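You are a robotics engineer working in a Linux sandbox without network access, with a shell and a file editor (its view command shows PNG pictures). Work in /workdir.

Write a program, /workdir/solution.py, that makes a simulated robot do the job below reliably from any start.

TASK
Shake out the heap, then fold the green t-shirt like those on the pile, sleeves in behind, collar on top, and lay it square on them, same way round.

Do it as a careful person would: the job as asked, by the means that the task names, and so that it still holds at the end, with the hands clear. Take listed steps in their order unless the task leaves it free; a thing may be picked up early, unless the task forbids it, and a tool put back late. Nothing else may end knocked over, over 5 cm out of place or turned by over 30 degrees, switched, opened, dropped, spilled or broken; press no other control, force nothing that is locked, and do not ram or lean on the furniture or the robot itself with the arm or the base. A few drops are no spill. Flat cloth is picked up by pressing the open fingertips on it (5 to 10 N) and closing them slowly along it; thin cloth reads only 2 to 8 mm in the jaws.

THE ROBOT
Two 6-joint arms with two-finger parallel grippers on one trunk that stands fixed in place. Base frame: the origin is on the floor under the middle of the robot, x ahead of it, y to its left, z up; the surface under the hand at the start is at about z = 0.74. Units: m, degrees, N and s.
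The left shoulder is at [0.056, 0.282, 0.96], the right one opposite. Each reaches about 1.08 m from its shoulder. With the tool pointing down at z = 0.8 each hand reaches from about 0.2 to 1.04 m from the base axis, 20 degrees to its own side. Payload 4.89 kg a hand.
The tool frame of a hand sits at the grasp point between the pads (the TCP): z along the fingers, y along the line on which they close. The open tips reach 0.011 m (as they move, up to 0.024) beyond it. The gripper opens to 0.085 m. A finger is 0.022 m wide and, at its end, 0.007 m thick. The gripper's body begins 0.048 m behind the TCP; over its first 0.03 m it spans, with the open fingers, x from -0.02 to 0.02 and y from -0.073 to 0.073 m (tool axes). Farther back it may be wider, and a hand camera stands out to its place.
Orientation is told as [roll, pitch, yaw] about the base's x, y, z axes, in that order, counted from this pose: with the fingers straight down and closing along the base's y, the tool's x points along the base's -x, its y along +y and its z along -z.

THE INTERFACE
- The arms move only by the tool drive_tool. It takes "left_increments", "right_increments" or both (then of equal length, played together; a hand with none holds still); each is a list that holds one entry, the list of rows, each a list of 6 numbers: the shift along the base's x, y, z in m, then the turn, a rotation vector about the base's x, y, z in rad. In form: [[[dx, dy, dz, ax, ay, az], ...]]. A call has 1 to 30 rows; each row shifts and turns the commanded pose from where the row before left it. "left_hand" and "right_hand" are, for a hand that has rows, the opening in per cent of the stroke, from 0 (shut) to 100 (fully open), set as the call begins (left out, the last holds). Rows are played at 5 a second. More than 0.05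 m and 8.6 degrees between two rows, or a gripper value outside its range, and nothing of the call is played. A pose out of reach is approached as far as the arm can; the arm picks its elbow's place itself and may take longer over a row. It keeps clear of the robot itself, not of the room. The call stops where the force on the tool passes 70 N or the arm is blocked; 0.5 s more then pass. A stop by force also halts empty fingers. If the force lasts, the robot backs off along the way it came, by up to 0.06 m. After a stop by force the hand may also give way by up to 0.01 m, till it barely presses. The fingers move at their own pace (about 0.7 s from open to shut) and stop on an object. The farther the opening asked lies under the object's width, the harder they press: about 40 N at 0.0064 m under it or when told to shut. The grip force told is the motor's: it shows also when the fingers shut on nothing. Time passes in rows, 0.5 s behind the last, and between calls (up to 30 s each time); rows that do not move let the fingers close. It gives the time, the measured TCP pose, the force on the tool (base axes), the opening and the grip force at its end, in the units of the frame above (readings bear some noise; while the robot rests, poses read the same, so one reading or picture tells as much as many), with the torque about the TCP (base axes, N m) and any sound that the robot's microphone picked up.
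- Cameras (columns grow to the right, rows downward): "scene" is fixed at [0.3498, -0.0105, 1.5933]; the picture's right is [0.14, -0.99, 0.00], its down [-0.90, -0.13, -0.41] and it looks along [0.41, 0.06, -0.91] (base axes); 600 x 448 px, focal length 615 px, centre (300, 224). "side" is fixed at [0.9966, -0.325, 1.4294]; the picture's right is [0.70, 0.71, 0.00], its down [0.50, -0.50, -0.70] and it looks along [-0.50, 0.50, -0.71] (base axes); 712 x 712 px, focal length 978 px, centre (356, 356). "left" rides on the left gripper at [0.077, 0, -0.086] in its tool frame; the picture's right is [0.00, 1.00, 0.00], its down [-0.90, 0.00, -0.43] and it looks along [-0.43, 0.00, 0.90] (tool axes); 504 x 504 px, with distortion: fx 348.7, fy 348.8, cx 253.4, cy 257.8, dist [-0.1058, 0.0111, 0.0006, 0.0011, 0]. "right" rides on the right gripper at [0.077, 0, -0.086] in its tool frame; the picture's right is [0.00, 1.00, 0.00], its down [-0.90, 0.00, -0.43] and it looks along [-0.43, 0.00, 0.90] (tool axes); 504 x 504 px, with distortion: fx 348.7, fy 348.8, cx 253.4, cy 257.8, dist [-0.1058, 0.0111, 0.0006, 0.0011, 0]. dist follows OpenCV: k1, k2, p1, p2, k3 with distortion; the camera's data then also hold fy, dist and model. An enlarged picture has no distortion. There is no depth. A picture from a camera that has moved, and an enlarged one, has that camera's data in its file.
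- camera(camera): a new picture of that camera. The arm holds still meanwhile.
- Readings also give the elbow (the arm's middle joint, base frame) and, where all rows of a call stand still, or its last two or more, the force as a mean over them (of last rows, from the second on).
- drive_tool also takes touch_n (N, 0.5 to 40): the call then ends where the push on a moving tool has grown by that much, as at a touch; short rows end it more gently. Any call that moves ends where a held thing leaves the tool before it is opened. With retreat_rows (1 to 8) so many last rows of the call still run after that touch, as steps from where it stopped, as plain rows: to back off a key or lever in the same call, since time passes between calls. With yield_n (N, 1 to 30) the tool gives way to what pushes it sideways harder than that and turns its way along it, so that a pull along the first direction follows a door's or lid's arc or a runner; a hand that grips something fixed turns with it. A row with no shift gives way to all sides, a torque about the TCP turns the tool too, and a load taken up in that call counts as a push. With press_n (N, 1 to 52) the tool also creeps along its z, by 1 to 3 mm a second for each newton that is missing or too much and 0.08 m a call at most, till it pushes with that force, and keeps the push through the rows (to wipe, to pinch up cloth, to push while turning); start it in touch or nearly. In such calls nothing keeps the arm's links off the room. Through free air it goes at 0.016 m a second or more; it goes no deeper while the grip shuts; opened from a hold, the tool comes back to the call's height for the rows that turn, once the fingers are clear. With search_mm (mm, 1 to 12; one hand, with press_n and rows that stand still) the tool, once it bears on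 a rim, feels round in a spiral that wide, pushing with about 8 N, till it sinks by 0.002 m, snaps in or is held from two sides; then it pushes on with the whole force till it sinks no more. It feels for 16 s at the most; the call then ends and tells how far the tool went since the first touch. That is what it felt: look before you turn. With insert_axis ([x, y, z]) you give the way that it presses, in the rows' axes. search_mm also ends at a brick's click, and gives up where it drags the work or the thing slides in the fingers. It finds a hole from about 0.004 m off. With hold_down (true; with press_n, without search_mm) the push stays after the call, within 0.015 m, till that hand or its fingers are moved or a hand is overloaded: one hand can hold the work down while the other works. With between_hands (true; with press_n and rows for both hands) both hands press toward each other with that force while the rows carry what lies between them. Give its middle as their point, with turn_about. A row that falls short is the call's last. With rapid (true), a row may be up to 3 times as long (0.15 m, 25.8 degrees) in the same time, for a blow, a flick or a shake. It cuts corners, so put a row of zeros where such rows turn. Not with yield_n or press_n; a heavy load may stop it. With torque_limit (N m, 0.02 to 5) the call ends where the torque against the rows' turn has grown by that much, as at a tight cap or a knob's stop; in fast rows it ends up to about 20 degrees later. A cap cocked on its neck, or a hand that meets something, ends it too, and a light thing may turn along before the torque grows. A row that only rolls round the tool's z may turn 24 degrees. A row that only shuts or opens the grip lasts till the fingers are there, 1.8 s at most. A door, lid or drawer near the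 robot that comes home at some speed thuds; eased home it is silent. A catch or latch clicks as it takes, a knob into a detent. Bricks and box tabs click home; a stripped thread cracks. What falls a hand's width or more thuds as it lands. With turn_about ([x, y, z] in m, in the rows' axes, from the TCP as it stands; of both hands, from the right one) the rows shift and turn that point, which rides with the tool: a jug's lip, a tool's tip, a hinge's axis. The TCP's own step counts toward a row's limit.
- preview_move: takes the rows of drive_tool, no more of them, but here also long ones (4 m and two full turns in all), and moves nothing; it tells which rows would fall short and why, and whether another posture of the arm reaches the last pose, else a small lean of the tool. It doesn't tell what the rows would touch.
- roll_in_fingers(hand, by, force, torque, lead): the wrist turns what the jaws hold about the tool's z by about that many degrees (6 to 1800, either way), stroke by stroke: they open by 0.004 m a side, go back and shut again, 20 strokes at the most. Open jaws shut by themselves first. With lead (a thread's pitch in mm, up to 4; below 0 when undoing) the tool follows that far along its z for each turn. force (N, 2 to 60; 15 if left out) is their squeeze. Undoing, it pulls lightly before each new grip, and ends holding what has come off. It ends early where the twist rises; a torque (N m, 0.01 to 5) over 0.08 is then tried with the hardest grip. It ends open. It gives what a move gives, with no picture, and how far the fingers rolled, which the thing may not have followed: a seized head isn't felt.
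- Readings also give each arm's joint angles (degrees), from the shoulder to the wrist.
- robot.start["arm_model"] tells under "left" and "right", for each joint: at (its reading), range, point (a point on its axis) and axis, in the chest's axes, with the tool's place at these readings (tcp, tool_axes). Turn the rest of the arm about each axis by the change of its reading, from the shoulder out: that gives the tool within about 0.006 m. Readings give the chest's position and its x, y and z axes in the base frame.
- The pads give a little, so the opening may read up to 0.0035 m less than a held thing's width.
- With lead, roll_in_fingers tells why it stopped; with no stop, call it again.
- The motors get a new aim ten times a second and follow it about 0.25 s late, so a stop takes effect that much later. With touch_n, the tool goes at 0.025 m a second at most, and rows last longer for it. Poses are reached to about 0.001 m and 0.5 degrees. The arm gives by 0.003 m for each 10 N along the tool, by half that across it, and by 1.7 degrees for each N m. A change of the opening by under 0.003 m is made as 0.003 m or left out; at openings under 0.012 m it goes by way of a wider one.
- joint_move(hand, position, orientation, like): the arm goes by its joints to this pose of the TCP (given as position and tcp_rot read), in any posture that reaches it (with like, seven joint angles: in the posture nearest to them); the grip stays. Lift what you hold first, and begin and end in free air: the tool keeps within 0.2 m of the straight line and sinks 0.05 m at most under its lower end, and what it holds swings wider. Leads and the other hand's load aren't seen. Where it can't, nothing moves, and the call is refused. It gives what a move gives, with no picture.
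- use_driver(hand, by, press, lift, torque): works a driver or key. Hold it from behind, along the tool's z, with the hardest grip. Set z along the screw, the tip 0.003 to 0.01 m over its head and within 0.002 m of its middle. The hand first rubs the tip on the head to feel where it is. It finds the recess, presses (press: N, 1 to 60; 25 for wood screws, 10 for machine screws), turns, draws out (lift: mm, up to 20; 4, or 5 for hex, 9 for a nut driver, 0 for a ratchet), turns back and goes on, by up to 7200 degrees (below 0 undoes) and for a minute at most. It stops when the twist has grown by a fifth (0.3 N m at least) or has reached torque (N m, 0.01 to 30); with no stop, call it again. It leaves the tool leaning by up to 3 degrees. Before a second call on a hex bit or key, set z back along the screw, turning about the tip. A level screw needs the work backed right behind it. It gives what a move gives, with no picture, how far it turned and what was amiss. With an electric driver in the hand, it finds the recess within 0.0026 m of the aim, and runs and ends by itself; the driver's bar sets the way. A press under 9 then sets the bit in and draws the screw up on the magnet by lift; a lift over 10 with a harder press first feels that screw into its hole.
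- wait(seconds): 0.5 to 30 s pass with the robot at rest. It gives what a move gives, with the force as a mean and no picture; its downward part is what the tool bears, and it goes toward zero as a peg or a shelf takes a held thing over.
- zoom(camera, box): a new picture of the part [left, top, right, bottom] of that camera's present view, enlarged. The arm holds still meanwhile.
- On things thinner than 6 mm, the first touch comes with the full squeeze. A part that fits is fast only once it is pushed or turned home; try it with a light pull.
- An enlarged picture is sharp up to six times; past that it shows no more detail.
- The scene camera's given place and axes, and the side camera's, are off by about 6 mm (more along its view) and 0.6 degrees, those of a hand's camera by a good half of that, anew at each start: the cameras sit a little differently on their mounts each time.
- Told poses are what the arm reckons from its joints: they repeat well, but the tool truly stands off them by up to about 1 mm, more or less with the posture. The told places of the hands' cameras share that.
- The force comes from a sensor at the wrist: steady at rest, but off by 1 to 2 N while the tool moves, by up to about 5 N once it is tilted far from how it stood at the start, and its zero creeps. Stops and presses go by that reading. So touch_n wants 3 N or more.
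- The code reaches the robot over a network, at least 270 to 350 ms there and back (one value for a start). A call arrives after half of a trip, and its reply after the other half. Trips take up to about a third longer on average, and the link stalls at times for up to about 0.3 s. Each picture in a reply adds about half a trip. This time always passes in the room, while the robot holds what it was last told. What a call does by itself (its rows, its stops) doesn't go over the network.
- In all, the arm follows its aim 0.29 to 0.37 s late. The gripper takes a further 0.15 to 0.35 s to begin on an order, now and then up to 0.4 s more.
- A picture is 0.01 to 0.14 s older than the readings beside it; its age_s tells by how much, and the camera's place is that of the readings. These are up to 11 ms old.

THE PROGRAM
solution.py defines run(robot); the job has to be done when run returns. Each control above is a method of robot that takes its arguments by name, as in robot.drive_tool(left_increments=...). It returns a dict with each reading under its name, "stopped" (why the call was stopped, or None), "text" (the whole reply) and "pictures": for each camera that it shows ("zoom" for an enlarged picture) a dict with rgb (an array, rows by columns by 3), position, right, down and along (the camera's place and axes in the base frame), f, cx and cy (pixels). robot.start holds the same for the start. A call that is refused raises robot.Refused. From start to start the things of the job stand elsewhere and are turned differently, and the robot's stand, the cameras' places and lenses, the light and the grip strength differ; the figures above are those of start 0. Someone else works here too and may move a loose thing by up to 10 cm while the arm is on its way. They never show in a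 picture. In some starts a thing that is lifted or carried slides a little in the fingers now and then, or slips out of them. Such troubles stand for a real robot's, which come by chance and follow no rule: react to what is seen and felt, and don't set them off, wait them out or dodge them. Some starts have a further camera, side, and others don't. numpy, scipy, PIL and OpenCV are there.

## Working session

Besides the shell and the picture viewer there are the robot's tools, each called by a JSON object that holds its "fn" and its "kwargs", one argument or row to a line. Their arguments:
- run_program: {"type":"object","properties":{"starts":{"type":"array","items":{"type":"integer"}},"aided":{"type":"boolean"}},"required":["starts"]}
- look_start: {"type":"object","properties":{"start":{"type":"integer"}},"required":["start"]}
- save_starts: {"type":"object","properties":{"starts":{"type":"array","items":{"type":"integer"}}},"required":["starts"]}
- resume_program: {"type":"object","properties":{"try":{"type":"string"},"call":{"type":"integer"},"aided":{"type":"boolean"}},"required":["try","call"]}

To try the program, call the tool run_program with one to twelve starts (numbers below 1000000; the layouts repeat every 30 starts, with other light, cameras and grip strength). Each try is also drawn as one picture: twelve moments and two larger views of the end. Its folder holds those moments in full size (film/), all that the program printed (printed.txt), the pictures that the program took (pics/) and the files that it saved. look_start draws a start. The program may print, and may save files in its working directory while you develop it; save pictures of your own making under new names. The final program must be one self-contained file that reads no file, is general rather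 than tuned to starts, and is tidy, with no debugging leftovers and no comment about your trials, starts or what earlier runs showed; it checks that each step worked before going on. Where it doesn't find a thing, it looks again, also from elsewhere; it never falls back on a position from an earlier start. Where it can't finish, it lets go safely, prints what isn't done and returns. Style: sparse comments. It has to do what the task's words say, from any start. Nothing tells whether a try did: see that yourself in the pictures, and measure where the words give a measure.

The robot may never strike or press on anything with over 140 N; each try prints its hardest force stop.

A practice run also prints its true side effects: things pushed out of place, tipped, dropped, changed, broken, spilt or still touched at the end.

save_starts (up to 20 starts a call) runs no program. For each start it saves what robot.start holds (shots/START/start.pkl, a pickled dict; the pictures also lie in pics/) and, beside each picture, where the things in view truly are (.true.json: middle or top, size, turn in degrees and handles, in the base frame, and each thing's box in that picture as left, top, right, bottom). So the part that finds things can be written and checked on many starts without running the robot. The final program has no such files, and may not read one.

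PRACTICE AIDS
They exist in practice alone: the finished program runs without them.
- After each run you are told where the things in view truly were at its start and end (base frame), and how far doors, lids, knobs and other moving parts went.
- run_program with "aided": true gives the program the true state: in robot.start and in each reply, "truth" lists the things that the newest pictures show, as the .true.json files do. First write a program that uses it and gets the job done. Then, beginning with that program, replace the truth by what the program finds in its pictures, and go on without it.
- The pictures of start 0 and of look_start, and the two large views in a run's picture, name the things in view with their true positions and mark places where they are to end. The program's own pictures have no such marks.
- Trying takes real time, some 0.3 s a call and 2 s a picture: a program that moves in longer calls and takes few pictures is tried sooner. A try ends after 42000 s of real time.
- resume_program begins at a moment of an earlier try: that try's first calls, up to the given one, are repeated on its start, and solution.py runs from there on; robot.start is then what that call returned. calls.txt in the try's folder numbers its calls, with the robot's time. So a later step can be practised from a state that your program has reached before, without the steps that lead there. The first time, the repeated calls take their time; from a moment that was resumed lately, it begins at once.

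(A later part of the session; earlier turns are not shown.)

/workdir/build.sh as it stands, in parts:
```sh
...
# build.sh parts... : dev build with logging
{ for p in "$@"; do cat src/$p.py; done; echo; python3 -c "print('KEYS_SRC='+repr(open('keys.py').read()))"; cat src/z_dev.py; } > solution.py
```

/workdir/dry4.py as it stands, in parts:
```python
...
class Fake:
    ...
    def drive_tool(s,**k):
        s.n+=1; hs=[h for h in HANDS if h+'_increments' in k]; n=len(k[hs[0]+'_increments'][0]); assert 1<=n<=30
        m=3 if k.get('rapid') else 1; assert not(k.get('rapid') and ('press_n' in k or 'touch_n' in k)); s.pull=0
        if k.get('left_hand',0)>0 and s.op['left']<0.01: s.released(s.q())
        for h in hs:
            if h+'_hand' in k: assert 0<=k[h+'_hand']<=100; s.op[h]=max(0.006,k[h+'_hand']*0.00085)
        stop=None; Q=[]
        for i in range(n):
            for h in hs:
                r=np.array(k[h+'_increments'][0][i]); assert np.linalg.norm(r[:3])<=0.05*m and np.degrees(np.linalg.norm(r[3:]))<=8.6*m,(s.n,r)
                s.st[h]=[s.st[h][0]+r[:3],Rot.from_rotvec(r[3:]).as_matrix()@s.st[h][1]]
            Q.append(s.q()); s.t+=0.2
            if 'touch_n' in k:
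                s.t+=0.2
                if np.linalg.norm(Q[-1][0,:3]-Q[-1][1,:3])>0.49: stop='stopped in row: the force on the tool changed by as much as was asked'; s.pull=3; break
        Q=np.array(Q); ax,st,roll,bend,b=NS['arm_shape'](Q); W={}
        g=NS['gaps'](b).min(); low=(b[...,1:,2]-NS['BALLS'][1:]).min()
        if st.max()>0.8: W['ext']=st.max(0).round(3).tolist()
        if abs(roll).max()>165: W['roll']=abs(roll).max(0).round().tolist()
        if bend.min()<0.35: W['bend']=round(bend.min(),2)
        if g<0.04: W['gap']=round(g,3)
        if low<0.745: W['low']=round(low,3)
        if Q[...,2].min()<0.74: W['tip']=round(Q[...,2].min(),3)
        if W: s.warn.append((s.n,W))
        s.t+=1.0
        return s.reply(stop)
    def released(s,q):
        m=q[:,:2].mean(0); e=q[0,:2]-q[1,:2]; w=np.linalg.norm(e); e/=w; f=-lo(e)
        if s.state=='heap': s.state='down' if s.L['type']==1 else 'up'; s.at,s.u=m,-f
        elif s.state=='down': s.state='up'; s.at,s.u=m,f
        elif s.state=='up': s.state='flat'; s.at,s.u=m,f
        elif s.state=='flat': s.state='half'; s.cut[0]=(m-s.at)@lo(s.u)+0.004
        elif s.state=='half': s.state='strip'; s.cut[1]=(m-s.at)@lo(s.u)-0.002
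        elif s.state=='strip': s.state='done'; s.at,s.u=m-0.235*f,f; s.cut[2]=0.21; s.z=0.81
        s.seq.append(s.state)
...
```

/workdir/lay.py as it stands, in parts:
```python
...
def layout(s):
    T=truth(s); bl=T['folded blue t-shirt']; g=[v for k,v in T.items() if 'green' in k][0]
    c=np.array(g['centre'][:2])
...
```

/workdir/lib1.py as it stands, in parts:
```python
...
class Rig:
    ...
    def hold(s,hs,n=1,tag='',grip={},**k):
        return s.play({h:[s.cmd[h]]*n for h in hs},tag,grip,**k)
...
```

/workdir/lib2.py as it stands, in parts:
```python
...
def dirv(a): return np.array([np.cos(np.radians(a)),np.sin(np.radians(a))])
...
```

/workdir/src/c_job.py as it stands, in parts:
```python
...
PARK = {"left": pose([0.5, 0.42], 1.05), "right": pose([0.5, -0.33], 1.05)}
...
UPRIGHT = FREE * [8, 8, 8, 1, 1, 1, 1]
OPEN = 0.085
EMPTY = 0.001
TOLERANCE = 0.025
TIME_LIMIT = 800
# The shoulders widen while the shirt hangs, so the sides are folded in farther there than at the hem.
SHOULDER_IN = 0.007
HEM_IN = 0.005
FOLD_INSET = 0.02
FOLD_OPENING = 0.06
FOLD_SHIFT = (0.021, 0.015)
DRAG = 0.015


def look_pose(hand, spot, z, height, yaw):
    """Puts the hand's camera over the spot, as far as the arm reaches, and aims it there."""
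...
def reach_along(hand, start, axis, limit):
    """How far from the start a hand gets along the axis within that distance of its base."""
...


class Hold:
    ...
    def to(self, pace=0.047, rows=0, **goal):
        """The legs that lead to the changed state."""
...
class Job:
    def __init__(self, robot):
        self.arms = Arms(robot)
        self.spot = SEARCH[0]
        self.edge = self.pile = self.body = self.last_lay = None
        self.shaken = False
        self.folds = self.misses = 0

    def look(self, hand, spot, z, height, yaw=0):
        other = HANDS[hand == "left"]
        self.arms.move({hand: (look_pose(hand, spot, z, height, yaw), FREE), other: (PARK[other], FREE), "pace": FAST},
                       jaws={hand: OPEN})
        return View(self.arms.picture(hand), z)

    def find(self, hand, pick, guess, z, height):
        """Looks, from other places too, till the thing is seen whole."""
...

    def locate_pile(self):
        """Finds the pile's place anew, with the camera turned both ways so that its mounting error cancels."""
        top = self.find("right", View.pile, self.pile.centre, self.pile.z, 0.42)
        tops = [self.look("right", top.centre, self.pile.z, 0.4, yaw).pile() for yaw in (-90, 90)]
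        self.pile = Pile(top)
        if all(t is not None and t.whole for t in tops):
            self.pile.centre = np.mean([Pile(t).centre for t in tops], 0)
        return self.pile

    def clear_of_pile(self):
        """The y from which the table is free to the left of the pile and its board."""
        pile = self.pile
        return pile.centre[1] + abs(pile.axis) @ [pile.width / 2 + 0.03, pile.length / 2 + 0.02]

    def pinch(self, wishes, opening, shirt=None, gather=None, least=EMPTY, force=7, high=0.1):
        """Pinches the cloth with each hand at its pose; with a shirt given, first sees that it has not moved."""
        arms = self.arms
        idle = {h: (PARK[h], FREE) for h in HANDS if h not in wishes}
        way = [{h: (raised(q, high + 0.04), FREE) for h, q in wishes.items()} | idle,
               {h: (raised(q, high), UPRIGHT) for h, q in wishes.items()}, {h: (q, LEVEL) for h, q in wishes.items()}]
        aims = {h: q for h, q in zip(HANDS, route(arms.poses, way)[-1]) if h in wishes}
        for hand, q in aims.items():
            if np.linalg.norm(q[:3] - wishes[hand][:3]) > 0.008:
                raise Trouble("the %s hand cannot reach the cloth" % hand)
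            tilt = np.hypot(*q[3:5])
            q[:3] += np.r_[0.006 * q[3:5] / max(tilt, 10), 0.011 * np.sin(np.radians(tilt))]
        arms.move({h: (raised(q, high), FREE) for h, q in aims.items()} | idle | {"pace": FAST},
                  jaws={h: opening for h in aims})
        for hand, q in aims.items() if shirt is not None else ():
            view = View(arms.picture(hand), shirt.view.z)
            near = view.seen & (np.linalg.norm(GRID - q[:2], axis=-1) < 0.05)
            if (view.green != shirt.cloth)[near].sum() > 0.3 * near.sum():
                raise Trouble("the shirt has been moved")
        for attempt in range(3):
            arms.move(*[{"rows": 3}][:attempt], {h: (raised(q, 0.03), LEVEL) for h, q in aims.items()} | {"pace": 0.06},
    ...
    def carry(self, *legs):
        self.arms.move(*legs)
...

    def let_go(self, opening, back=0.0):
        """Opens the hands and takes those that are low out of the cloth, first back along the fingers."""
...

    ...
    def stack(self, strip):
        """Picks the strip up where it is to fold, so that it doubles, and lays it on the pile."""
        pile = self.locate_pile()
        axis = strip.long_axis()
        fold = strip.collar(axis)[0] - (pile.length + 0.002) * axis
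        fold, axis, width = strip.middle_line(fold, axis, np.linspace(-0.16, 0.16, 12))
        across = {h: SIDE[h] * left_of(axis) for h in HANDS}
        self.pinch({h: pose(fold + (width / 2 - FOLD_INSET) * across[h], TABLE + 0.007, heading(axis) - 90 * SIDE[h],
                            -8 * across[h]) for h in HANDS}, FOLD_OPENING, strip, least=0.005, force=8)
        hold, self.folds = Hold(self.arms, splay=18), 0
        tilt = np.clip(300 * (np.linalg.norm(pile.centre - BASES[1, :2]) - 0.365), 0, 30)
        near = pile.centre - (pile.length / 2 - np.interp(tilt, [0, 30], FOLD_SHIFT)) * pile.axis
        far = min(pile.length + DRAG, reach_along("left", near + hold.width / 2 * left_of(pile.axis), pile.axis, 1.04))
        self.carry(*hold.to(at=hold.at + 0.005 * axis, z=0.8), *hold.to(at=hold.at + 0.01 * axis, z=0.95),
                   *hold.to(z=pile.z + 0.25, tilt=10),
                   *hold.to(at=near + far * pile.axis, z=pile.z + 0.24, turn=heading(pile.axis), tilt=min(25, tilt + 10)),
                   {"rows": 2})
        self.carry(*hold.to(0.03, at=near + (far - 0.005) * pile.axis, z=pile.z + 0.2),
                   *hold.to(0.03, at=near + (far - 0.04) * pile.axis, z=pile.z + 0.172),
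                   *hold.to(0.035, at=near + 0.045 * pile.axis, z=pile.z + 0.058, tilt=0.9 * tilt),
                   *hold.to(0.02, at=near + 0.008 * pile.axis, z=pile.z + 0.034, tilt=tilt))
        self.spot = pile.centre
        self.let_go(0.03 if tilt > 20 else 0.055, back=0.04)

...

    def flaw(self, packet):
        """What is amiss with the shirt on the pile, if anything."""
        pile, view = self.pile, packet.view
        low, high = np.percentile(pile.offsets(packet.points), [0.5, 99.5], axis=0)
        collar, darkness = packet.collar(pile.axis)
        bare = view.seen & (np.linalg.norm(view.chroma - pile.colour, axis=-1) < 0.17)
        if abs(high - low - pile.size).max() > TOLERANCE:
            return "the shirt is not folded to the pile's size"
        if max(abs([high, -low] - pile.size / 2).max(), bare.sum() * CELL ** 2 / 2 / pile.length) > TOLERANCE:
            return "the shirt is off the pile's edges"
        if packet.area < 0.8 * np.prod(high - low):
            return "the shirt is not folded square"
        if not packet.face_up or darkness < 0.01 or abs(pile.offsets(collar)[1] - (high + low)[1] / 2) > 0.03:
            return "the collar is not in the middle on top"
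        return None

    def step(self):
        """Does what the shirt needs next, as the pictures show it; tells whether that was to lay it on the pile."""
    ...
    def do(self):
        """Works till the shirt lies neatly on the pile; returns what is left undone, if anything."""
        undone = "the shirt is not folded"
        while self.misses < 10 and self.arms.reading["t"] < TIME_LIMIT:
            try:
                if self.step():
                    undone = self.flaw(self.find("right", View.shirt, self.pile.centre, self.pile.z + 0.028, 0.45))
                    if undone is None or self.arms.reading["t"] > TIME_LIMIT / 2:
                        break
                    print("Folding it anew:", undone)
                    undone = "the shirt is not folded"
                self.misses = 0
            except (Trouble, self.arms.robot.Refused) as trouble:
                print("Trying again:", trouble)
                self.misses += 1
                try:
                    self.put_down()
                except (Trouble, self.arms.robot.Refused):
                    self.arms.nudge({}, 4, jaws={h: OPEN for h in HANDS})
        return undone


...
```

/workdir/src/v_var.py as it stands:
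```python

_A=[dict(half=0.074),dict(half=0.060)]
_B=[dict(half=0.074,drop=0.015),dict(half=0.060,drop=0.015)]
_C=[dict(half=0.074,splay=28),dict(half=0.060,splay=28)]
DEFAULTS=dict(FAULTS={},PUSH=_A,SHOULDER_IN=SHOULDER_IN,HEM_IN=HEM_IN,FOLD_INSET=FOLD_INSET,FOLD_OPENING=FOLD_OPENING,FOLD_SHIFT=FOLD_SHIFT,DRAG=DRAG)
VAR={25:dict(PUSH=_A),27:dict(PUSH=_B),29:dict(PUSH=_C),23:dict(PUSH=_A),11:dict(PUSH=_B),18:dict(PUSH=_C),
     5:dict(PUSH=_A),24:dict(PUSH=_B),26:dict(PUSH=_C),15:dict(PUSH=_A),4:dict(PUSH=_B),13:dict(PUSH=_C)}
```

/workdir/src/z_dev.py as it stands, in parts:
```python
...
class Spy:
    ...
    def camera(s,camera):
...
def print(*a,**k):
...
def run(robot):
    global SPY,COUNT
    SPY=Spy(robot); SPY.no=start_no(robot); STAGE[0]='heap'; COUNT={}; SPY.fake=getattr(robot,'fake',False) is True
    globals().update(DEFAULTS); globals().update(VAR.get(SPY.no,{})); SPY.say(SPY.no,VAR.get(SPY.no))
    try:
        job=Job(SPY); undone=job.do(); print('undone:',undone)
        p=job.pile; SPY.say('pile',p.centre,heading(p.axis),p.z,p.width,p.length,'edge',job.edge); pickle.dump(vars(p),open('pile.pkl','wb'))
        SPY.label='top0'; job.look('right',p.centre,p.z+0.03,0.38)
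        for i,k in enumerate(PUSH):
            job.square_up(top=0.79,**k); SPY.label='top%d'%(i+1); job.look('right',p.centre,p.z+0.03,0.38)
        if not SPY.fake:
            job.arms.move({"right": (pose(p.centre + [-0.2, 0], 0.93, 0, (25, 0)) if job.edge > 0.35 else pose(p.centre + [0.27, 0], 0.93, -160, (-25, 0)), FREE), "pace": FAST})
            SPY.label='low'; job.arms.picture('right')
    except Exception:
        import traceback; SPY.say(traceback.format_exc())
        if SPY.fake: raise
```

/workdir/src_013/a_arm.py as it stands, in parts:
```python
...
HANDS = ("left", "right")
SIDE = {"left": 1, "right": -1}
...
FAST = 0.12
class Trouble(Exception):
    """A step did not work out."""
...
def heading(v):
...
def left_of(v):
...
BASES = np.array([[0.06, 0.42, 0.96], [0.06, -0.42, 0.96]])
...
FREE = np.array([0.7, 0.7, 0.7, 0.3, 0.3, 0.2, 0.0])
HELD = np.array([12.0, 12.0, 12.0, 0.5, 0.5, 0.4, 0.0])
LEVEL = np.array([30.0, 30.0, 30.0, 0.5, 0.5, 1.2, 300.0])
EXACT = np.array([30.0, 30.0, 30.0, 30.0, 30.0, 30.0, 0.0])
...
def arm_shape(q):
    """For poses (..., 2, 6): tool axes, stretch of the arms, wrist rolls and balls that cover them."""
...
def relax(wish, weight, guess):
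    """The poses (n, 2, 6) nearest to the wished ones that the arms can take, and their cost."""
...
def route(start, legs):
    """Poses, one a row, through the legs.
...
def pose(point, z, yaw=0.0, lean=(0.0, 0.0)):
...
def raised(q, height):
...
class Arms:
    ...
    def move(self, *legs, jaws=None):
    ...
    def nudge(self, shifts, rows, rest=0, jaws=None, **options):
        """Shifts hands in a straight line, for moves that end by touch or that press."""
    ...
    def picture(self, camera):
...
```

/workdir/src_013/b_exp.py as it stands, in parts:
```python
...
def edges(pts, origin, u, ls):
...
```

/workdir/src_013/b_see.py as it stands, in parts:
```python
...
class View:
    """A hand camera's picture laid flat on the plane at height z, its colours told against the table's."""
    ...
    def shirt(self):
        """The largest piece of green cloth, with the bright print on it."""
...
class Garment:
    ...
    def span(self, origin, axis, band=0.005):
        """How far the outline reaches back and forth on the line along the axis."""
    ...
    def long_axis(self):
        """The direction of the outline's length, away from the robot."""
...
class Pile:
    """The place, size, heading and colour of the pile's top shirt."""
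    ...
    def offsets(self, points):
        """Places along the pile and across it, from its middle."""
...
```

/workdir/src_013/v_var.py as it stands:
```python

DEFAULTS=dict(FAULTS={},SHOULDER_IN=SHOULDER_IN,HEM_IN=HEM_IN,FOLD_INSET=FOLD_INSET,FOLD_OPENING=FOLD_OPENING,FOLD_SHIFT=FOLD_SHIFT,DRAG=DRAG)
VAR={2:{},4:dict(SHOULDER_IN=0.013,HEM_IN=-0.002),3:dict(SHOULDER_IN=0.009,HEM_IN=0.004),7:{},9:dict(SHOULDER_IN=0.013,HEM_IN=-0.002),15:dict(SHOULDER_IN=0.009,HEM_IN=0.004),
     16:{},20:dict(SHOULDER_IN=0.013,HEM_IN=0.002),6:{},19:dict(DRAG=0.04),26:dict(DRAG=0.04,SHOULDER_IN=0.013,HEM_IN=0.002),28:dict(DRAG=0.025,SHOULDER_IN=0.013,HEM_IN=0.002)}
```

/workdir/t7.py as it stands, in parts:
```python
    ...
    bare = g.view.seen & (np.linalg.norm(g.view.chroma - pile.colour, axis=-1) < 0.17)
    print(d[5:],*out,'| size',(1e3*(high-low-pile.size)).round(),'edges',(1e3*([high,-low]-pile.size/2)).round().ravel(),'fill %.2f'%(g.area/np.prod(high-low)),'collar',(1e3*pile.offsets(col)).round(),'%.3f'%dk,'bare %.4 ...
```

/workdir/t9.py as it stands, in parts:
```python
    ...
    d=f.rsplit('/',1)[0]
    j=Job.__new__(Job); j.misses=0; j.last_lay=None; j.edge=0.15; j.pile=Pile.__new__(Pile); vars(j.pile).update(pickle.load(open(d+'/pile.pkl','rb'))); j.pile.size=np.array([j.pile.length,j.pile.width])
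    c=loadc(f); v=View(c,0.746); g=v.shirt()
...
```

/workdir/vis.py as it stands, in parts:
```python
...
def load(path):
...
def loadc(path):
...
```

View /workdir/runs/014_start23/film.png

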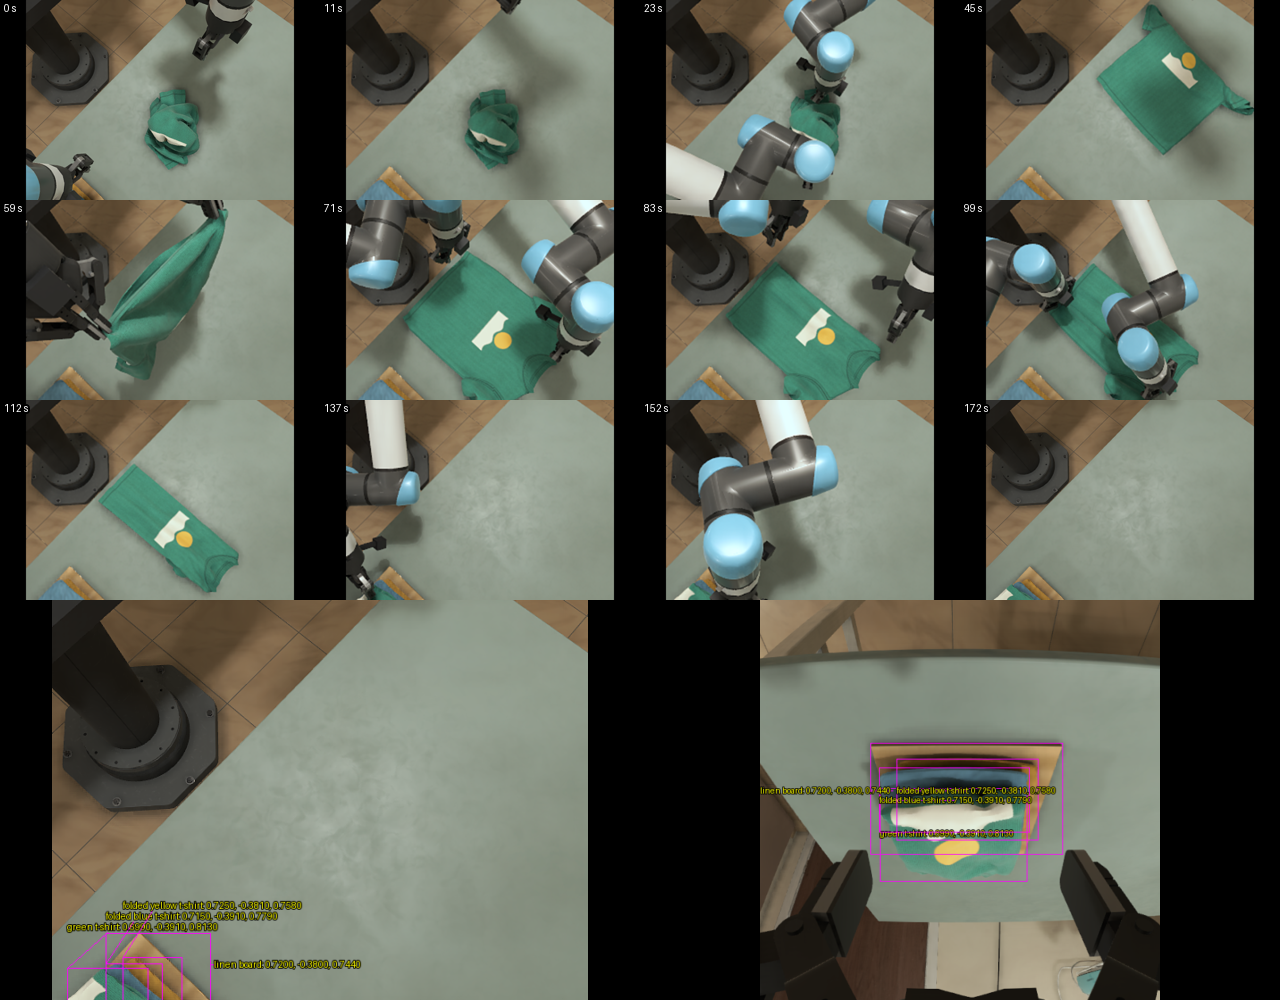

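```bash
cd /workdir && cat > t11.py <<'E'
import numpy as np,lay
exec(open('src/a_arm.py').read()+open('src/b_see.py').read()+open('src/c_job.py').read())
R=[]
for no in range(30):
    L=lay.layout(no); u=lay.dirv(L['yaw']); near=L['pc']-0.089*u; v=left_of(u)
    R.append((reach_along('left',near+0.052*v,u,1.04),no,np.linalg.norm(near+0.052*v+0.215*u-BASES[0,:2]),near,u))
for r,no,d,near,u in sorted(R,key=lambda x:x[0])[:12]:
    out=[]
    v=left_of(u)
    for tilt in (25,40,55):
        def leg(at,z,t): return {h:(pose(at+SIDE[h]*0.052*v,z,heading(u)-90*SIDE[h],t*u-18*SIDE[h]*v),HELD) for h in HANDS}
        start=np.stack([leg(near,1.03,10)[h][0] for h in HANDS]); start=relax(np.stack([start]*2),np.stack([[EXACT]*2,[HELD]*2]),np.stack([start]*2))[0][1]
        try:
            g=leg(near+0.215*u,1.0,tilt); q=route(start,[g])[-1]; out.append('%d: err %s lean %s st %.3f'%(tilt,(1e3*np.linalg.norm(q[:,:3]-[g[h][0][:3] for h in HANDS],axis=1)).round(),q[:,3:5].round().astype(int).tolist(),arm_shape(q)[1][0]))
        except Trouble: out.append('%d: no'%tilt)
    print(no,'far %.3f need %.3f'%(r,d),*out,sep=' | ')
E
OMP_NUM_THREADS=1 python3 t11.py; python3 - <<'E'
import glob,pickle,numpy as np
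for f in sorted(glob.glob('/workdir/runs/01[34]_start*/c*_top_right.pkl')+glob.glob('/workdir/runs/014_start*/c*_top0_right.pkl')+glob.glob('/workdir/runs/008_start*/c*_top_right.pkl'),key=lambda f:int(f.split('_start')[1].split('/')[0])):
    T={t['name']:t for t in pickle.load(open(f,'rb'))['truth']}; b=T['folded blue t-shirt']; g=T['green t-shirt']; a=np.radians(b['yaw']+90); u=np.array([np.cos(a),np.sin(a)])
    print(f.split('/')[3],'hem',[int(1e3*(np.array(p[:2])-b['centre'][:2])@u) for p in g['own_corners'][:2]],'neck',int(1e3*(np.array(g['neck'][:2])-b['centre'][:2])@u),'top',g['top_z'],'mid z',g['centre'][2])
E
```

```text
23 | far 0.153 need 1.083 | 25: err [1. 0.] lean [[46, -44], [25, 18]] st 0.793 | 40: err [1. 0.] lean [[50, -42], [40, 19]] st 0.792 | 55: err [1. 0.] lean [[54, -41], [55, 19]] st 0.792
3 | far 0.183 need 1.066 | 25: err [0. 0.] lean [[44, -31], [25, 18]] st 0.791 | 40: err [0. 0.] lean [[49, -26], [40, 19]] st 0.790 | 55: err [0. 0.] lean [[55, -22], [54, 24]] st 0.789
8 | far 0.189 need 1.054 | 25: err [0. 0.] lean [[42, -28], [20, 24]] st 0.791 | 40: err [0. 0.] lean [[50, -23], [34, 27]] st 0.791 | 55: err [0. 0.] lean [[60, -20], [49, 31]] st 0.791
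10 | far 0.203 need 1.049 | 25: err [0. 0.] lean [[37, -29], [25, 18]] st 0.790 | 40: err [0. 0.] lean [[44, -23], [40, 19]] st 0.790 | 55: err [0. 0.] lean [[55, -22], [54, 24]] st 0.782
20 | far 0.210 need 1.044 | 25: err [0. 0.] lean [[33, -31], [28, 14]] st 0.790 | 40: err [0. 0.] lean [[36, -27], [43, 15]] st 0.790 | 55: err [0. 0.] lean [[50, -31], [57, 14]] st 0.764
13 | far 0.223 need 1.035 | 25: err [0. 0.] lean [[35, -26], [23, 21]] st 0.790 | 40: err [0. 0.] lean [[44, -19], [38, 23]] st 0.790 | 55: err [0. 0.] lean [[56, -17], [52, 28]] st 0.783
1 | far 0.230 need 1.027 | 25: err [0. 0.] lean [[30, -27], [27, 14]] st 0.790 | 40: err [0. 0.] lean [[36, -27], [42, 15]] st 0.774 | 55: err [0. 0.] lean [[51, -30], [57, 15]] st 0.744
12 | far 0.238 need 1.023 | 25: err [0. 0.] lean [[31, -24], [25, 18]] st 0.790 | 40: err [0. 0.] lean [[40, -21], [40, 21]] st 0.778 | 55: err [0. 0.] lean [[54, -23], [54, 23]] st 0.756
15 | far 0.240 need 1.021 | 25: err [0. 0.] lean [[29, -25], [26, 16]] st 0.790 | 40: err [0. 0.] lean [[38, -24], [41, 18]] st 0.773 | 55: err [0. 0.] lean [[53, -26], [56, 19]] st 0.750
14 | far 0.253 need 1.008 | 25: err [0. 0.] lean [[22, -27], [29, 13]] st 0.790 | 40: err [0. 0.] lean [[33, -30], [44, 11]] st 0.756 | 55: err [0. 0.] lean [[47, -35], [58, 9]] st 0.728
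27 | far 0.254 need 1.012 | 25: err [0. 0.] lean [[29, -22], [25, 19]] st 0.790 | 40: err [0. 0.] lean [[40, -21], [39, 22]] st 0.769 | 55: err [0. 0.] lean [[55, -22], [54, 24]] st 0.748
29 | far 0.254 need 1.012 | 25: err [0. 0.] lean [[29, -22], [25, 19]] st 0.790 | 40: err [0. 0.] lean [[40, -21], [39, 22]] st 0.769 | 55: err [0. 0.] lean [[55, -22], [54, 24]] st 0.748
008_start0 hem [60, 87] neck 75 top 0.833 mid z 0.807
008_start1 hem [71, 50] neck 71 top 0.844 mid z 0.812
013_start2 hem [104, 84] neck 93 top 0.842 mid z 0.808
013_start3 hem [65, 80] neck 83 top 0.837 mid z 0.81
013_start4 hem [64, 61] neck 99 top 0.845 mid z 0.809
014_start4 hem [83, 99] neck 94 top 0.831 mid z 0.805
014_start5 hem [86, 88] neck 88 top 0.834 mid z 0.807
008_start5 hem [74, 46] neck 68 top 0.842 mid z 0.808
013_start6 hem [80, 86] neck 92 top 0.827 mid z 0.804
013_start7 hem [112, 110] neck 101 top 0.833 mid z 0.805
008_start8 hem [63, 64] neck 73 top 0.835 mid z 0.806
013_start9 hem [107, 98] neck 98 top 0.834 mid z 0.807
008_start10 hem [78, 78] neck 75 top 0.832 mid z 0.806
014_start11 hem [99, 110] neck 95 top 0.834 mid z 0.806
008_start11 hem [92, 99] neck 74 top 0.83 mid z 0.806
008_start12 hem [114, 110] neck 74 top 0.832 mid z 0.805
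014_start13 hem [97, 98] neck 102 top 0.83 mid z 0.805
008_start13 hem [83, 78] neck 86 top 0.838 mid z 0.808
008_start14 hem [84, 72] neck 76 top 0.843 mid z 0.812
013_start15 hem [106, 100] neck 103 top 0.829 mid z 0.804
014_start15 hem [89, 102] neck 100 top 0.829 mid z 0.805
013_start16 hem [96, 91] neck 93 top 0.835 mid z 0.807
008_start17 hem [98, 69] neck 73 top 0.841 mid z 0.808
014_start18 hem [104, 83] neck 87 top 0.838 mid z 0.808
008_start18 hem [107, 102] neck 57 top 0.834 mid z 0.805
013_start19 hem [85, 102] neck 92 top 0.834 mid z 0.806
013_start20 hem [87, 73] neck 98 top 0.837 mid z 0.808
014_start23 hem [50, 34] neck 90 top 0.846 mid z 0.812
014_start24 hem [90, 85] neck 97 top 0.832 mid z 0.807
008_start24 hem [90, 67] neck 72 top 0.84 mid z 0.807
014_start25 hem [110, 110] neck 94 top 0.83 mid z 0.804
013_start26 hem [82, 95] neck 95 top 0.834 mid z 0.805
014_start26 hem [80, 95] neck 101 top 0.831 mid z 0.806
014_start27 hem [95, 96] neck 103 top 0.832 mid z 0.805
013_start28 hem [97, 104] neck 102 top 0.83 mid z 0.805
014_start29 hem [86, 92] neck 100 top 0.834 mid z 0.807
```

```bash
cd /workdir && cp -r src src_014 && python3 - <<'E'
s=open('src/c_job.py').read()
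def rep(a,b):
    global s
    assert s.count(a)==1,a
    s=s.replace(a,b)
def between(a,b,new):
    global s
    i=s.index(a); j=s.index(b,i); s=s[:i]+new+s[j:]
rep("TIME_LIMIT = 800","TIME_LIMIT = 1000")
rep("SHOULDER_IN = 0.007\nHEM_IN = 0.005\n","SHOULDER_IN = 0.004\nHEM_IN = 0.004\n")
rep("DRAG = 0.015\n","DRAG = 0.015\nPAT_OPENING = 0.063\nPATS = ((0.005, 0.014), (0.012, 0.024))\n")
rep('''        self.shaken = False
''','''        self.camera_shift = {h: np.zeros(3) for h in HANDS}
        self.shaken = False
''')
rep('''        return View(self.arms.picture(hand), z)

    def find(''','''        camera = self.arms.picture(hand)
        return View(camera | {"position": camera["position"] + self.camera_shift[hand] * (yaw == 0)}, z)

    def find(''')
between("    def locate_pile","    def clear_of_pile",'''    def locate_pile(self):
        """Finds the pile anew, with the camera turned both ways so that its mounting error cancels."""
        self.pile = pile = Pile(self.find("right", View.pile, self.pile.centre, self.pile.z, 0.42))
        tops = [self.look("right", pile.centre, pile.z, 0.4, yaw).pile() for yaw in (-90, 90)]
        if all(top is not None and top.whole for top in tops):
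            shift = np.mean([Pile(top).centre for top in tops], 0) - pile.centre
            if np.linalg.norm(shift) > TOLERANCE:
                raise Trouble("the pile has been moved")
            pile.centre += shift
            self.camera_shift["right"][:2] += shift

    def feel_pile(self):
        """The hand's height when its fingertips rest on the pile."""
        arms, q = self.arms, pose(self.pile.centre, self.pile.z + 0.025, heading(self.pile.axis) + 90)
        arms.move({"right": (raised(q, 0.06), LEVEL), "pace": FAST}, {"right": (q, LEVEL)}, jaws={"right": PAT_OPENING})
        arms.nudge({}, 13, jaws={"right": PAT_OPENING}, press_n=3)
        height = arms.at["right"][2]
        arms.move({"right": (raised(q, 0.12), FREE), "pace": FAST})
        if abs(height - self.pile.z) > 0.02:
            raise Trouble("the pile is not felt where it is seen")
        return height

''')
between("    def pinch(",'''        arms.move({h: (raised(q, high), FREE) for h, q in aims.items()} | idle''','''    def within_reach(self, wishes, high):
        """The poses, leaning as the arms need it, in which the fingers come down at the wished places."""
        way = [{h: (raised(wishes[h], high + 0.04) if h in wishes else PARK[h], FREE) for h in HANDS},
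               {h: (raised(q, high), UPRIGHT) for h, q in wishes.items()}, {h: (q, LEVEL) for h, q in wishes.items()}]
        aims = {h: q for h, q in zip(HANDS, route(self.arms.poses, way)[-1]) if h in wishes}
        if max(np.linalg.norm(q[:3] - wishes[h][:3]) for h, q in aims.items()) > 0.008:
            raise Trouble("the cloth is out of reach")
        return {h: raised(q, HALF_FINGER * np.sin(np.radians(np.hypot(*q[3:5])))) for h, q in aims.items()}

    def pinch(self, wishes, opening, shirt=None, gather=None, least=EMPTY, force=7, high=0.1):
        """Pinches the cloth with each hand at its pose; with a shirt given, first sees that it has not moved."""
        arms, aims = self.arms, self.within_reach(wishes, high)
        idle = {h: (PARK[h], FREE) for h in HANDS if h not in wishes}
        for q in aims.values():
            q[:2] += 0.006 * q[3:5] / max(np.hypot(*q[3:5]), 10)
''')
rep("EMPTY = 0.001\n","EMPTY = 0.001\nHALF_FINGER = 0.011\n")
rep('''        pile = self.locate_pile()
        axis = strip.long_axis()
''','''        self.locate_pile()
        pile, top, axis = self.pile, self.feel_pile(), strip.long_axis()
''')
between("        far = min(pile.length + DRAG","    def flaw(",'''        far = min(pile.length + DRAG, reach_along("left", near + hold.width / 2 * left_of(pile.axis), pile.axis, 1.085))
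        reach = np.linalg.norm(near + far * pile.axis + hold.width / 2 * left_of(pile.axis) - BASES[0, :2])
        far_tilt = min(25, tilt + 10) + np.interp(reach, [1.03, 1.08], [0, 23])
        self.carry(*hold.to(at=hold.at + 0.005 * axis, z=0.8), *hold.to(at=hold.at + 0.01 * axis, z=0.95),
                   *hold.to(z=top + 0.247, tilt=10),
                   *hold.to(at=near + far * pile.axis, z=top + 0.237, turn=heading(pile.axis), tilt=far_tilt), {"rows": 2})
        self.carry(*hold.to(0.03, at=near + (far - 0.005) * pile.axis, z=top + 0.197),
                   *hold.to(0.03, at=near + (far - 0.04) * pile.axis, z=top + 0.169),
                   *hold.to(0.035, at=near + 0.045 * pile.axis, z=top + 0.055, tilt=0.9 * tilt),
                   *hold.to(0.02, at=near + 0.008 * pile.axis, z=top + 0.031, tilt=tilt))
        self.spot, self.pile_top = pile.centre, top
        self.let_go(0.03 if tilt > 20 else 0.055, back=0.04)

    def pat(self, along, depth):
        """Pushes both sides of the folded shirt inward, to that depth inside the pile's edges."""
        pile = self.pile
        outward = {h: SIDE[h] * left_of(pile.axis) for h in HANDS}
        aims = self.within_reach({h: pose(pile.centre + along * pile.axis + (pile.width / 2 + HALF_FINGER - depth) * outward[h],
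                                          self.pile_top + 0.004, heading(pile.axis) - 90 * SIDE[h], -8 * outward[h])
                                  for h in HANDS}, 0.12)

        def leg(out, height, weight, pace):
            return {h: (raised(q, height) + np.r_[out * outward[h], 0, 0, 0, 0], weight) for h, q in aims.items()} | {"pace": pace}

        self.arms.move(leg(depth + 0.045, 0.12, FREE, FAST), jaws={h: PAT_OPENING for h in HANDS})
        self.arms.move(leg(depth + 0.045, 0.002, LEVEL, 0.05), leg(0.005, 0, LEVEL, 0.014), leg(0, 0, LEVEL, 0.01), {"rows": 1})
        self.arms.move(leg(depth + 0.03, 0.003, LEVEL, 0.02), leg(depth + 0.045, 0.13, UPRIGHT, 0.07))

    def square_up(self):
        """Pats in the sides where they stand out over the pile; returns the shirt as it then lies."""
        pile = self.pile
        for allowed, depth in (*PATS, (np.inf, 0)):
            packet = self.find("right", View.shirt, pile.centre, pile.z + 0.028, 0.42)
            along, across = pile.offsets(packet.points).T
            over = abs(across) - pile.width / 2
            if not allowed < np.percentile(over, 99.5) < 0.05:
                return packet
            self.pat(np.clip(along[over > allowed].mean() - 0.01, -0.05, 0.038), depth)

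''')
rep("        self.edge = self.pile = self.body = self.last_lay = None","        self.edge = self.pile = self.pile_top = self.body = self.last_lay = None")
rep('''self.flaw(self.find("right", View.shirt, self.pile.centre, self.pile.z + 0.028, 0.45))''',"self.flaw(self.square_up())")
rep('''        if packet.area < 0.8 * np.prod(high - low):
            return "the shirt is not folded square"
''','''        if packet.area < 0.8 * np.prod(high - low):
            return "the shirt is not folded square"
        sides = np.array([packet.span(pile.centre + k * pile.axis, left_of(pile.axis))
                          for k in np.linspace(low[0] + 0.02, high[0] - 0.02, 20)]) * [-1, 1]
        if (sides.max(0) - np.median(sides, 0)).max() > 0.018:
            return "a part of the shirt sticks out"
''')
open('src/c_job.py','w').write(s)
s=open('src/z_dev.py').read()
i=s.index("        SPY.label='top0'; job.look"); j=s.index("        if not SPY.fake:\n            job.arms.move")
s=s[:i]+s[j:]
s=s.replace("'edge',job.edge)","'edge',job.edge,'top',job.pile_top,'shift',job.camera_shift['right'])")
open('src/z_dev.py','w').write(s)
s=open('dry4.py').read()
s=s.replace("""        Q=np.array(Q); ax""","""        if k.get('press_n')==3: s.st['right'][0][2]=0.786+0.022
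        Q=np.array(Q); ax""").replace("s.cut[2]=0.21","s.cut[2]=0.21; s.cut[0]+=0.012")
open('dry4.py','w').write(s)
open('src/v_var.py','w').write('''
DEFAULTS=dict(FAULTS={},SHOULDER_IN=SHOULDER_IN,HEM_IN=HEM_IN,FOLD_INSET=FOLD_INSET,FOLD_OPENING=FOLD_OPENING,FOLD_SHIFT=FOLD_SHIFT,DRAG=DRAG)
VAR={}
''')
E
cat > t12.py <<'E'
"""flaw() on recorded end pictures"""
import glob,numpy as np,cv2,sys,pickle,types
from vis import loadc
exec(open('src/a_arm.py').read()+open('src/b_see.py').read()+open('src/c_job.py').read())
for f in sorted(sum([glob.glob(g) for g in sys.argv[1:]],[])):
    d=f.rsplit('/',1)[0]; j=Job.__new__(Job); pile=j.pile=Pile.__new__(Pile); vars(pile).update(pickle.load(open(d+'/pile.pkl','rb')))
    g=View(loadc(f),pile.z+0.028).shirt(); low, high = np.percentile(pile.offsets(g.points), [0.5, 99.5], axis=0)
    sides = np.array([g.span(pile.centre + k * pile.axis, left_of(pile.axis)) for k in np.linspace(low[0] + 0.02, high[0] - 0.02, 20)]) * [-1, 1]
    print(f[5:],(1e3*(sides.max(0) - np.median(sides, 0))).round(),'over %.0f'%(1e3*np.percentile(abs(pile.offsets(g.points)[:,1])-pile.width/2,99.5)),'fill %.2f'%(g.area/np.prod(high-low)),j.flaw(g))
E
./build.sh a_arm b_see c_job v_var && export OMP_NUM_THREADS=1 && (timeout 570 python3 dry4.py 23 3 8 10 20 1 16 11 > /tmp/d1.txt 2>&1 & (timeout 570 python3 dry4.py 5 24 26 6 19 > /tmp/d2.txt 2>&1;  python3 t12.py 'runs/013_*/c*_top_right.png' 'runs/014_*/c*_top[01]_right.png' >> /tmp/d2.txt 2>&1); wait); cat /tmp/d1.txt /tmp/d2.txt; for n in 23 5; do grep -E "square_up|stack" /tmp/dry/$n/log.txt | cut -c1-170; done
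```

```text
23 t 136 calls 81 cpu 5.7 up.flat.half.strip.done  [] ['FLAW None size [-4. 10.] edges [-6.  8.  1.  2.]', 'PRINT undone: None']
3 t 159 calls 94 cpu 6.3 down.up.flat.half.strip.done  [] ['FLAW None size [-6. 10.] edges [-7.  8.  1.  1.]', 'PRINT undone: None']
8 t 158 calls 94 cpu 6.6 down.up.flat.half.strip.done  [] ['FLAW None size [-4. 10.] edges [-6.  8.  1.  2.]', 'PRINT undone: None']
10 t 153 calls 90 cpu 6.0 down.up.flat.half.strip.done  [] ['FLAW None size [-4.  8.] edges [-5.  7.  1.  1.]', 'PRINT undone: None']
20 t 156 calls 92 cpu 6.3 down.up.flat.half.strip.done  [] ['FLAW None size [-4. 10.] edges [-6.  8.  1.  2.]', 'PRINT undone: None']
1 t 158 calls 94 cpu 6.1 down.up.flat.half.strip.done  [] ['FLAW None size [-5. 10.] edges [-6.  8.  1.  2.]', 'PRINT undone: None']
16 t 137 calls 81 cpu 5.3 up.flat.half.strip.done  [] ['FLAW None size [-5. 11.] edges [-6.  8.  1.  3.]', 'PRINT undone: None']
11 t 137 calls 81 cpu 5.3 up.flat.half.strip.done  [] ['FLAW None size [-5.  9.] edges [-6.  8.  1.  1.]', 'PRINT undone: None']
5 t 136 calls 81 cpu 5.6 up.flat.half.strip.done  [] ['FLAW None size [-4.  9.] edges [ 1.  7. -5.  2.]', 'PRINT undone: None']
24 t 136 calls 81 cpu 5.5 up.flat.half.strip.done  [] ['FLAW None size [-4.  9.] edges [ 0.  8. -5.  1.]', 'PRINT undone: None']
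26 t 136 calls 81 cpu 5.6 up.flat.half.strip.done  [] ['FLAW None size [-4. 10.] edges [ 0.  8. -5.  2.]', 'PRINT undone: None']
6 t 137 calls 81 cpu 5.6 up.flat.half.strip.done  [] ['FLAW None size [-4. 10.] edges [ 1.  8. -5.  2.]', 'PRINT undone: None']
19 t 136 calls 81 cpu 5.6 up.flat.half.strip.done  [] ['FLAW None size [-5. 10.] edges [-0.  8. -5.  2.]', 'PRINT undone: None']
013_start15/c21_top_right.png [3. 3.] over 12 fill 0.98 None
013_start16/c23_top_right.png [3. 3.] over 4 fill 0.99 None
013_start19/c23_top_right.png [6. 5.] over 8 fill 0.95 None
013_start2/c71_top_right.png [10.  8.] over 6 fill 0.91 None
013_start20/c26_top_right.png [8. 3.] over 9 fill 0.93 None
013_start26/c24_top_right.png [ 4. 16.] over 21 fill 0.88 None
013_start28/c23_top_right.png [ 5. 10.] over 13 fill 0.94 None
013_start3/c27_top_right.png [15.  3.] over 12 fill 0.92 None
013_start4/c21_top_right.png [ 9. 26.] over 22 fill 0.87 a part of the shirt sticks out
013_start6/c24_top_right.png [12.  7.] over 19 fill 0.94 None
013_start7/c22_top_right.png [8. 3.] over 7 fill 0.93 None
013_start9/c21_top_right.png [ 3. 12.] over 18 fill 0.94 None
014_start11/c25_top0_right.png [6. 4.] over 11 fill 0.97 None
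014_start11/c26_top1_right.png [3. 3.] over 2 fill 0.99 None
014_start13/c25_top0_right.png [14.  3.] over 14 fill 0.95 None
014_start13/c26_top1_right.png [9. 3.] over 8 fill 0.97 None
014_start15/c68_top0_right.png [9. 5.] over 19 fill 0.95 None
014_start15/c69_top1_right.png [6. 3.] over 13 fill 0.97 None
014_start18/c24_top0_right.png [5. 7.] over 11 fill 0.95 None
014_start18/c25_top1_right.png [5. 4.] over 7 fill 0.97 None
014_start23/c25_top0_right.png [4. 2.] over -6 fill 0.98 None
014_start23/c26_top1_right.png [4. 2.] over -6 fill 0.98 None
014_start24/c26_top0_right.png [6. 2.] over -0 fill 0.96 None
014_start24/c27_top1_right.png [4. 1.] over -4 fill 0.98 None
014_start25/c24_top0_right.png [ 8. 12.] over 8 fill 0.94 None
014_start25/c25_top1_right.png [ 3. 11.] over 2 fill 0.97 None
014_start26/c26_top0_right.png [10.  3.] over 9 fill 0.96 None
014_start26/c27_top1_right.png [6. 3.] over 5 fill 0.85 the collar is not in the middle on top
014_start27/c23_top0_right.png [8. 7.] over 4 fill 0.94 None
014_start27/c24_top1_right.png [7. 7.] over 2 fill 0.95 None
014_start29/c23_top0_right.png [10. 11.] over 14 fill 0.92 None
014_start29/c24_top1_right.png [5. 5.] over 9 fill 0.95 None
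014_start4/c23_top0_right.png [6. 5.] over 9 fill 0.95 None
014_start4/c24_top1_right.png [4. 5.] over 2 fill 0.97 None
014_start5/c25_top0_right.png [9. 7.] over 5 fill 0.94 None
014_start5/c26_top1_right.png [6. 3.] over 3 fill 0.95 None
57 stack.locate_pile n=4 t=91.8 r=4 | [0.5, 0.42, 1.05, 0, 0, 0] F[0, 0, 0] op85.0 | [0.749, -0.387, 1.082, -8, 0, 0] F[0, 0, 0] op85.0 
59 stack.locate_pile n=6 t=94.4 r=4 | [0.5, 0.42, 1.05, 0, 0, 0] F[0, 0, 0] op85.0 | [0.717, -0.419, 1.062, 0, 8, -90] F[0, 0, 0] op85.0 
61 stack.locate_pile n=13 t=98.4 r=5 | [0.5, 0.42, 1.05, 0, 0, 0] F[0, 0, 0] op85.0 | [0.717, -0.355, 1.062, 0, -8, 90] F[0, 0, 0] op85.0 
63 stack.feel_pile n=3 t=100.4 r=5 | [0.5, 0.42, 1.05, 0, 0, 0] F[0, 0, 0] op85.0 | [0.718, -0.387, 0.805, 0, 0, 92] F[0, 0, 0] op63.0 
64 stack.feel_pile n=13 t=104.0 r=5 | [0.5, 0.42, 1.05, 0, 0, 0] F[0, 0, 0] op85.0 | [0.718, -0.387, 0.786, 0, 0, 92] F[0, 0, 0] op63.0 
65 stack.feel_pile n=2 t=105.4 r=5 | [0.5, 0.42, 1.05, 0, 0, 0] F[0, 0, 0] op85.0 | [0.718, -0.387, 0.925, 0, 0, 92] F[0, 0, 0] op63.0 
66 stack.pinch n=7 t=107.8 r=5 | [0.735, 0.058, 0.85, 0, -17, -90] F[0, 0, 0] op60.0 | [0.735, -0.063, 0.85, 0, 16, 90] F[0, 0, 0] op60.0 
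69 stack.pinch n=4 t=110.4 r=5 | [0.735, 0.056, 0.758, 0, -17, -90] F[0, 0, 0] op60.0 | [0.735, -0.062, 0.758, 0, 17, 90] F[0, 0, 0] op60.0 
70 stack.pinch n=3 t=112.0 r=5 | [0.735, 0.056, 0.754, 0, -17, -90] F[0, 0, 0] op60.0 | [0.735, -0.062, 0.754, 0, 17, 90] F[0, 0, 0] op60.0 
71 stack.pinch n=1 t=113.2 r=5 | [0.735, 0.056, 0.754, 0, -17, -90] F[0, 0, 0] op6.0 | [0.735, -0.062, 0.754, 0, 17, 90] F[0, 0, 0] op6.0 
72 stack.carry n=17 t=117.6 r=5 | [0.849, -0.324, 1.023, 53, -47, -88] F[0, 0, 0] op6.0 | [0.853, -0.442, 1.023, 47, 19, 92] F[0, 0, 0] op6.0 
73 stack.carry n=11 t=120.8 r=5 | [0.635, -0.331, 0.817, 32, -24, -88] F[0, 0, 0] op6.0 | [0.638, -0.448, 0.817, 29, 19, 92] F[0, 0, 0] op6.0 
74 stack.let_go n=6 t=123.0 r=5 | [0.614, -0.315, 0.968, 32, -24, -88] F[0, 0, 0] op30.0 | [0.619, -0.461, 0.97, 29, 19, 92] F[0, 0, 0] op30.0 
75 square_up n=7 t=125.4 r=5 | [0.5, 0.42, 1.05, 0, 0, 0] F[0, 0, 0] op30.0 | [0.749, -0.387, 1.11, -8, 0, 0] F[0, 0, 0] op85.0 
76 cam c24_square_up_right 
77 square_up.pat n=7 t=128.2 r=6 | [0.694, -0.245, 0.914, 1, -20, -87] F[0, 0, 0] op63.0 | [0.702, -0.53, 0.912, 0, 8, 92] F[0, 0, 0] op63.0 
78 square_up.pat n=8 t=130.8 r=6 | [0.696, -0.304, 0.794, 1, -20, -87] F[0, 0, 0] op63.0 | [0.701, -0.471, 0.792, 0, 8, 92] F[0, 0, 0] op63.0 
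79 square_up.pat n=5 t=132.8 r=6 | [0.694, -0.245, 0.924, 1, -20, -87] F[0, 0, 0] op63.0 | [0.702, -0.53, 0.922, 0, 8, 92] F[0, 0, 0] op63.0 
80 square_up n=7 t=135.2 r=6 | [0.5, 0.42, 1.05, 0, 0, 0] F[0, 0, 0] op63.0 | [0.749, -0.387, 1.11, -8, 0, 0] F[0, 0, 0] op85.0 
81 cam c25_square_up_right 
57 stack.locate_pile n=4 t=92.6 r=4 | [0.5, 0.42, 1.05, 0, 0, 0] F[0, 0, 0] op85.0 | [0.398, -0.368, 1.082, -8, 0, 0] F[0, 0, 0] op85.0 
59 stack.locate_pile n=6 t=95.2 r=4 | [0.5, 0.42, 1.05, 0, 0, 0] F[0, 0, 0] op85.0 | [0.367, -0.4, 1.063, 0, 8, -90] F[0, 0, 0] op85.0 
61 stack.locate_pile n=13 t=99.2 r=4 | [0.5, 0.42, 1.05, 0, 0, 0] F[0, 0, 0] op85.0 | [0.367, -0.336, 1.063, 0, -8, 90] F[0, 0, 0] op85.0 
63 stack.feel_pile n=3 t=101.2 r=5 | [0.5, 0.42, 1.05, 0, 0, 0] F[0, 0, 0] op85.0 | [0.367, -0.368, 0.805, 0, 0, 100] F[0, 0, 0] op63.0 
64 stack.feel_pile n=13 t=104.8 r=5 | [0.5, 0.42, 1.05, 0, 0, 0] F[0, 0, 0] op85.0 | [0.367, -0.368, 0.786, 0, 0, 100] F[0, 0, 0] op63.0 
65 stack.feel_pile n=2 t=106.2 r=5 | [0.5, 0.42, 1.05, 0, 0, 0] F[0, 0, 0] op85.0 | [0.367, -0.368, 0.925, 0, 0, 100] F[0, 0, 0] op63.0 
66 stack.pinch n=7 t=108.6 r=5 | [0.682, 0.056, 0.85, 0, -17, -90] F[0, 0, 0] op60.0 | [0.682, -0.063, 0.85, 0, 17, 90] F[0, 0, 0] op60.0 
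69 stack.pinch n=4 t=111.2 r=5 | [0.682, 0.055, 0.758, 0, -17, -90] F[0, 0, 0] op60.0 | [0.682, -0.061, 0.758, 0, 17, 90] F[0, 0, 0] op60.0 
70 stack.pinch n=3 t=112.8 r=5 | [0.682, 0.055, 0.754, 0, -17, -90] F[0, 0, 0] op60.0 | [0.682, -0.061, 0.754, 0, 17, 90] F[0, 0, 0] op60.0 
71 stack.pinch n=1 t=114.0 r=5 | [0.682, 0.055, 0.754, 0, -17, -90] F[0, 0, 0] op6.0 | [0.682, -0.061, 0.754, 0, 17, 90] F[0, 0, 0] op6.0 
72 stack.carry n=17 t=118.4 r=5 | [0.495, -0.287, 1.023, 13, -16, -80] F[0, 0, 0] op6.0 | [0.515, -0.402, 1.023, 7, 19, 100] F[0, 0, 0] op6.0 
73 stack.carry n=10 t=121.4 r=5 | [0.284, -0.323, 0.817, -20, -33, -81] F[0, 0, 0] op6.0 | [0.303, -0.438, 0.817, -9, 11, 100] F[0, 0, 0] op6.0 
74 stack.let_go n=6 t=123.6 r=5 | [0.296, -0.302, 0.968, -20, -33, -81] F[0, 0, 0] op55.0 | [0.309, -0.445, 0.976, -9, 11, 100] F[0, 0, 0] op55.0 
75 square_up n=7 t=126.0 r=5 | [0.5, 0.42, 1.05, 0, 0, 0] F[0, 0, 0] op55.0 | [0.398, -0.368, 1.11, -8, 0, 0] F[0, 0, 0] op85.0 
76 cam c24_square_up_right 
77 square_up.pat n=7 t=128.8 r=5 | [0.33, -0.23, 0.916, 1, -32, -88] F[0, 0, 0] op63.0 | [0.378, -0.51, 0.912, -1, 8, 100] F[0, 0, 0] op63.0 
78 square_up.pat n=8 t=131.4 r=5 | [0.34, -0.288, 0.796, 1, -34, -89] F[0, 0, 0] op63.0 | [0.368, -0.452, 0.792, -1, 8, 100] F[0, 0, 0] op63.0 
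79 square_up.pat n=5 t=133.4 r=5 | [0.33, -0.23, 0.926, 1, -32, -88] F[0, 0, 0] op63.0 | [0.378, -0.51, 0.922, -1, 8, 100] F[0, 0, 0] op63.0 
80 square_up n=7 t=135.8 r=5 | [0.5, 0.42, 1.05, 0, 0, 0] F[0, 0, 0] op63.0 | [0.398, -0.368, 1.11, -8, 0, 0] F[0, 0, 0] op85.0 
81 cam c25_square_up_right 
```

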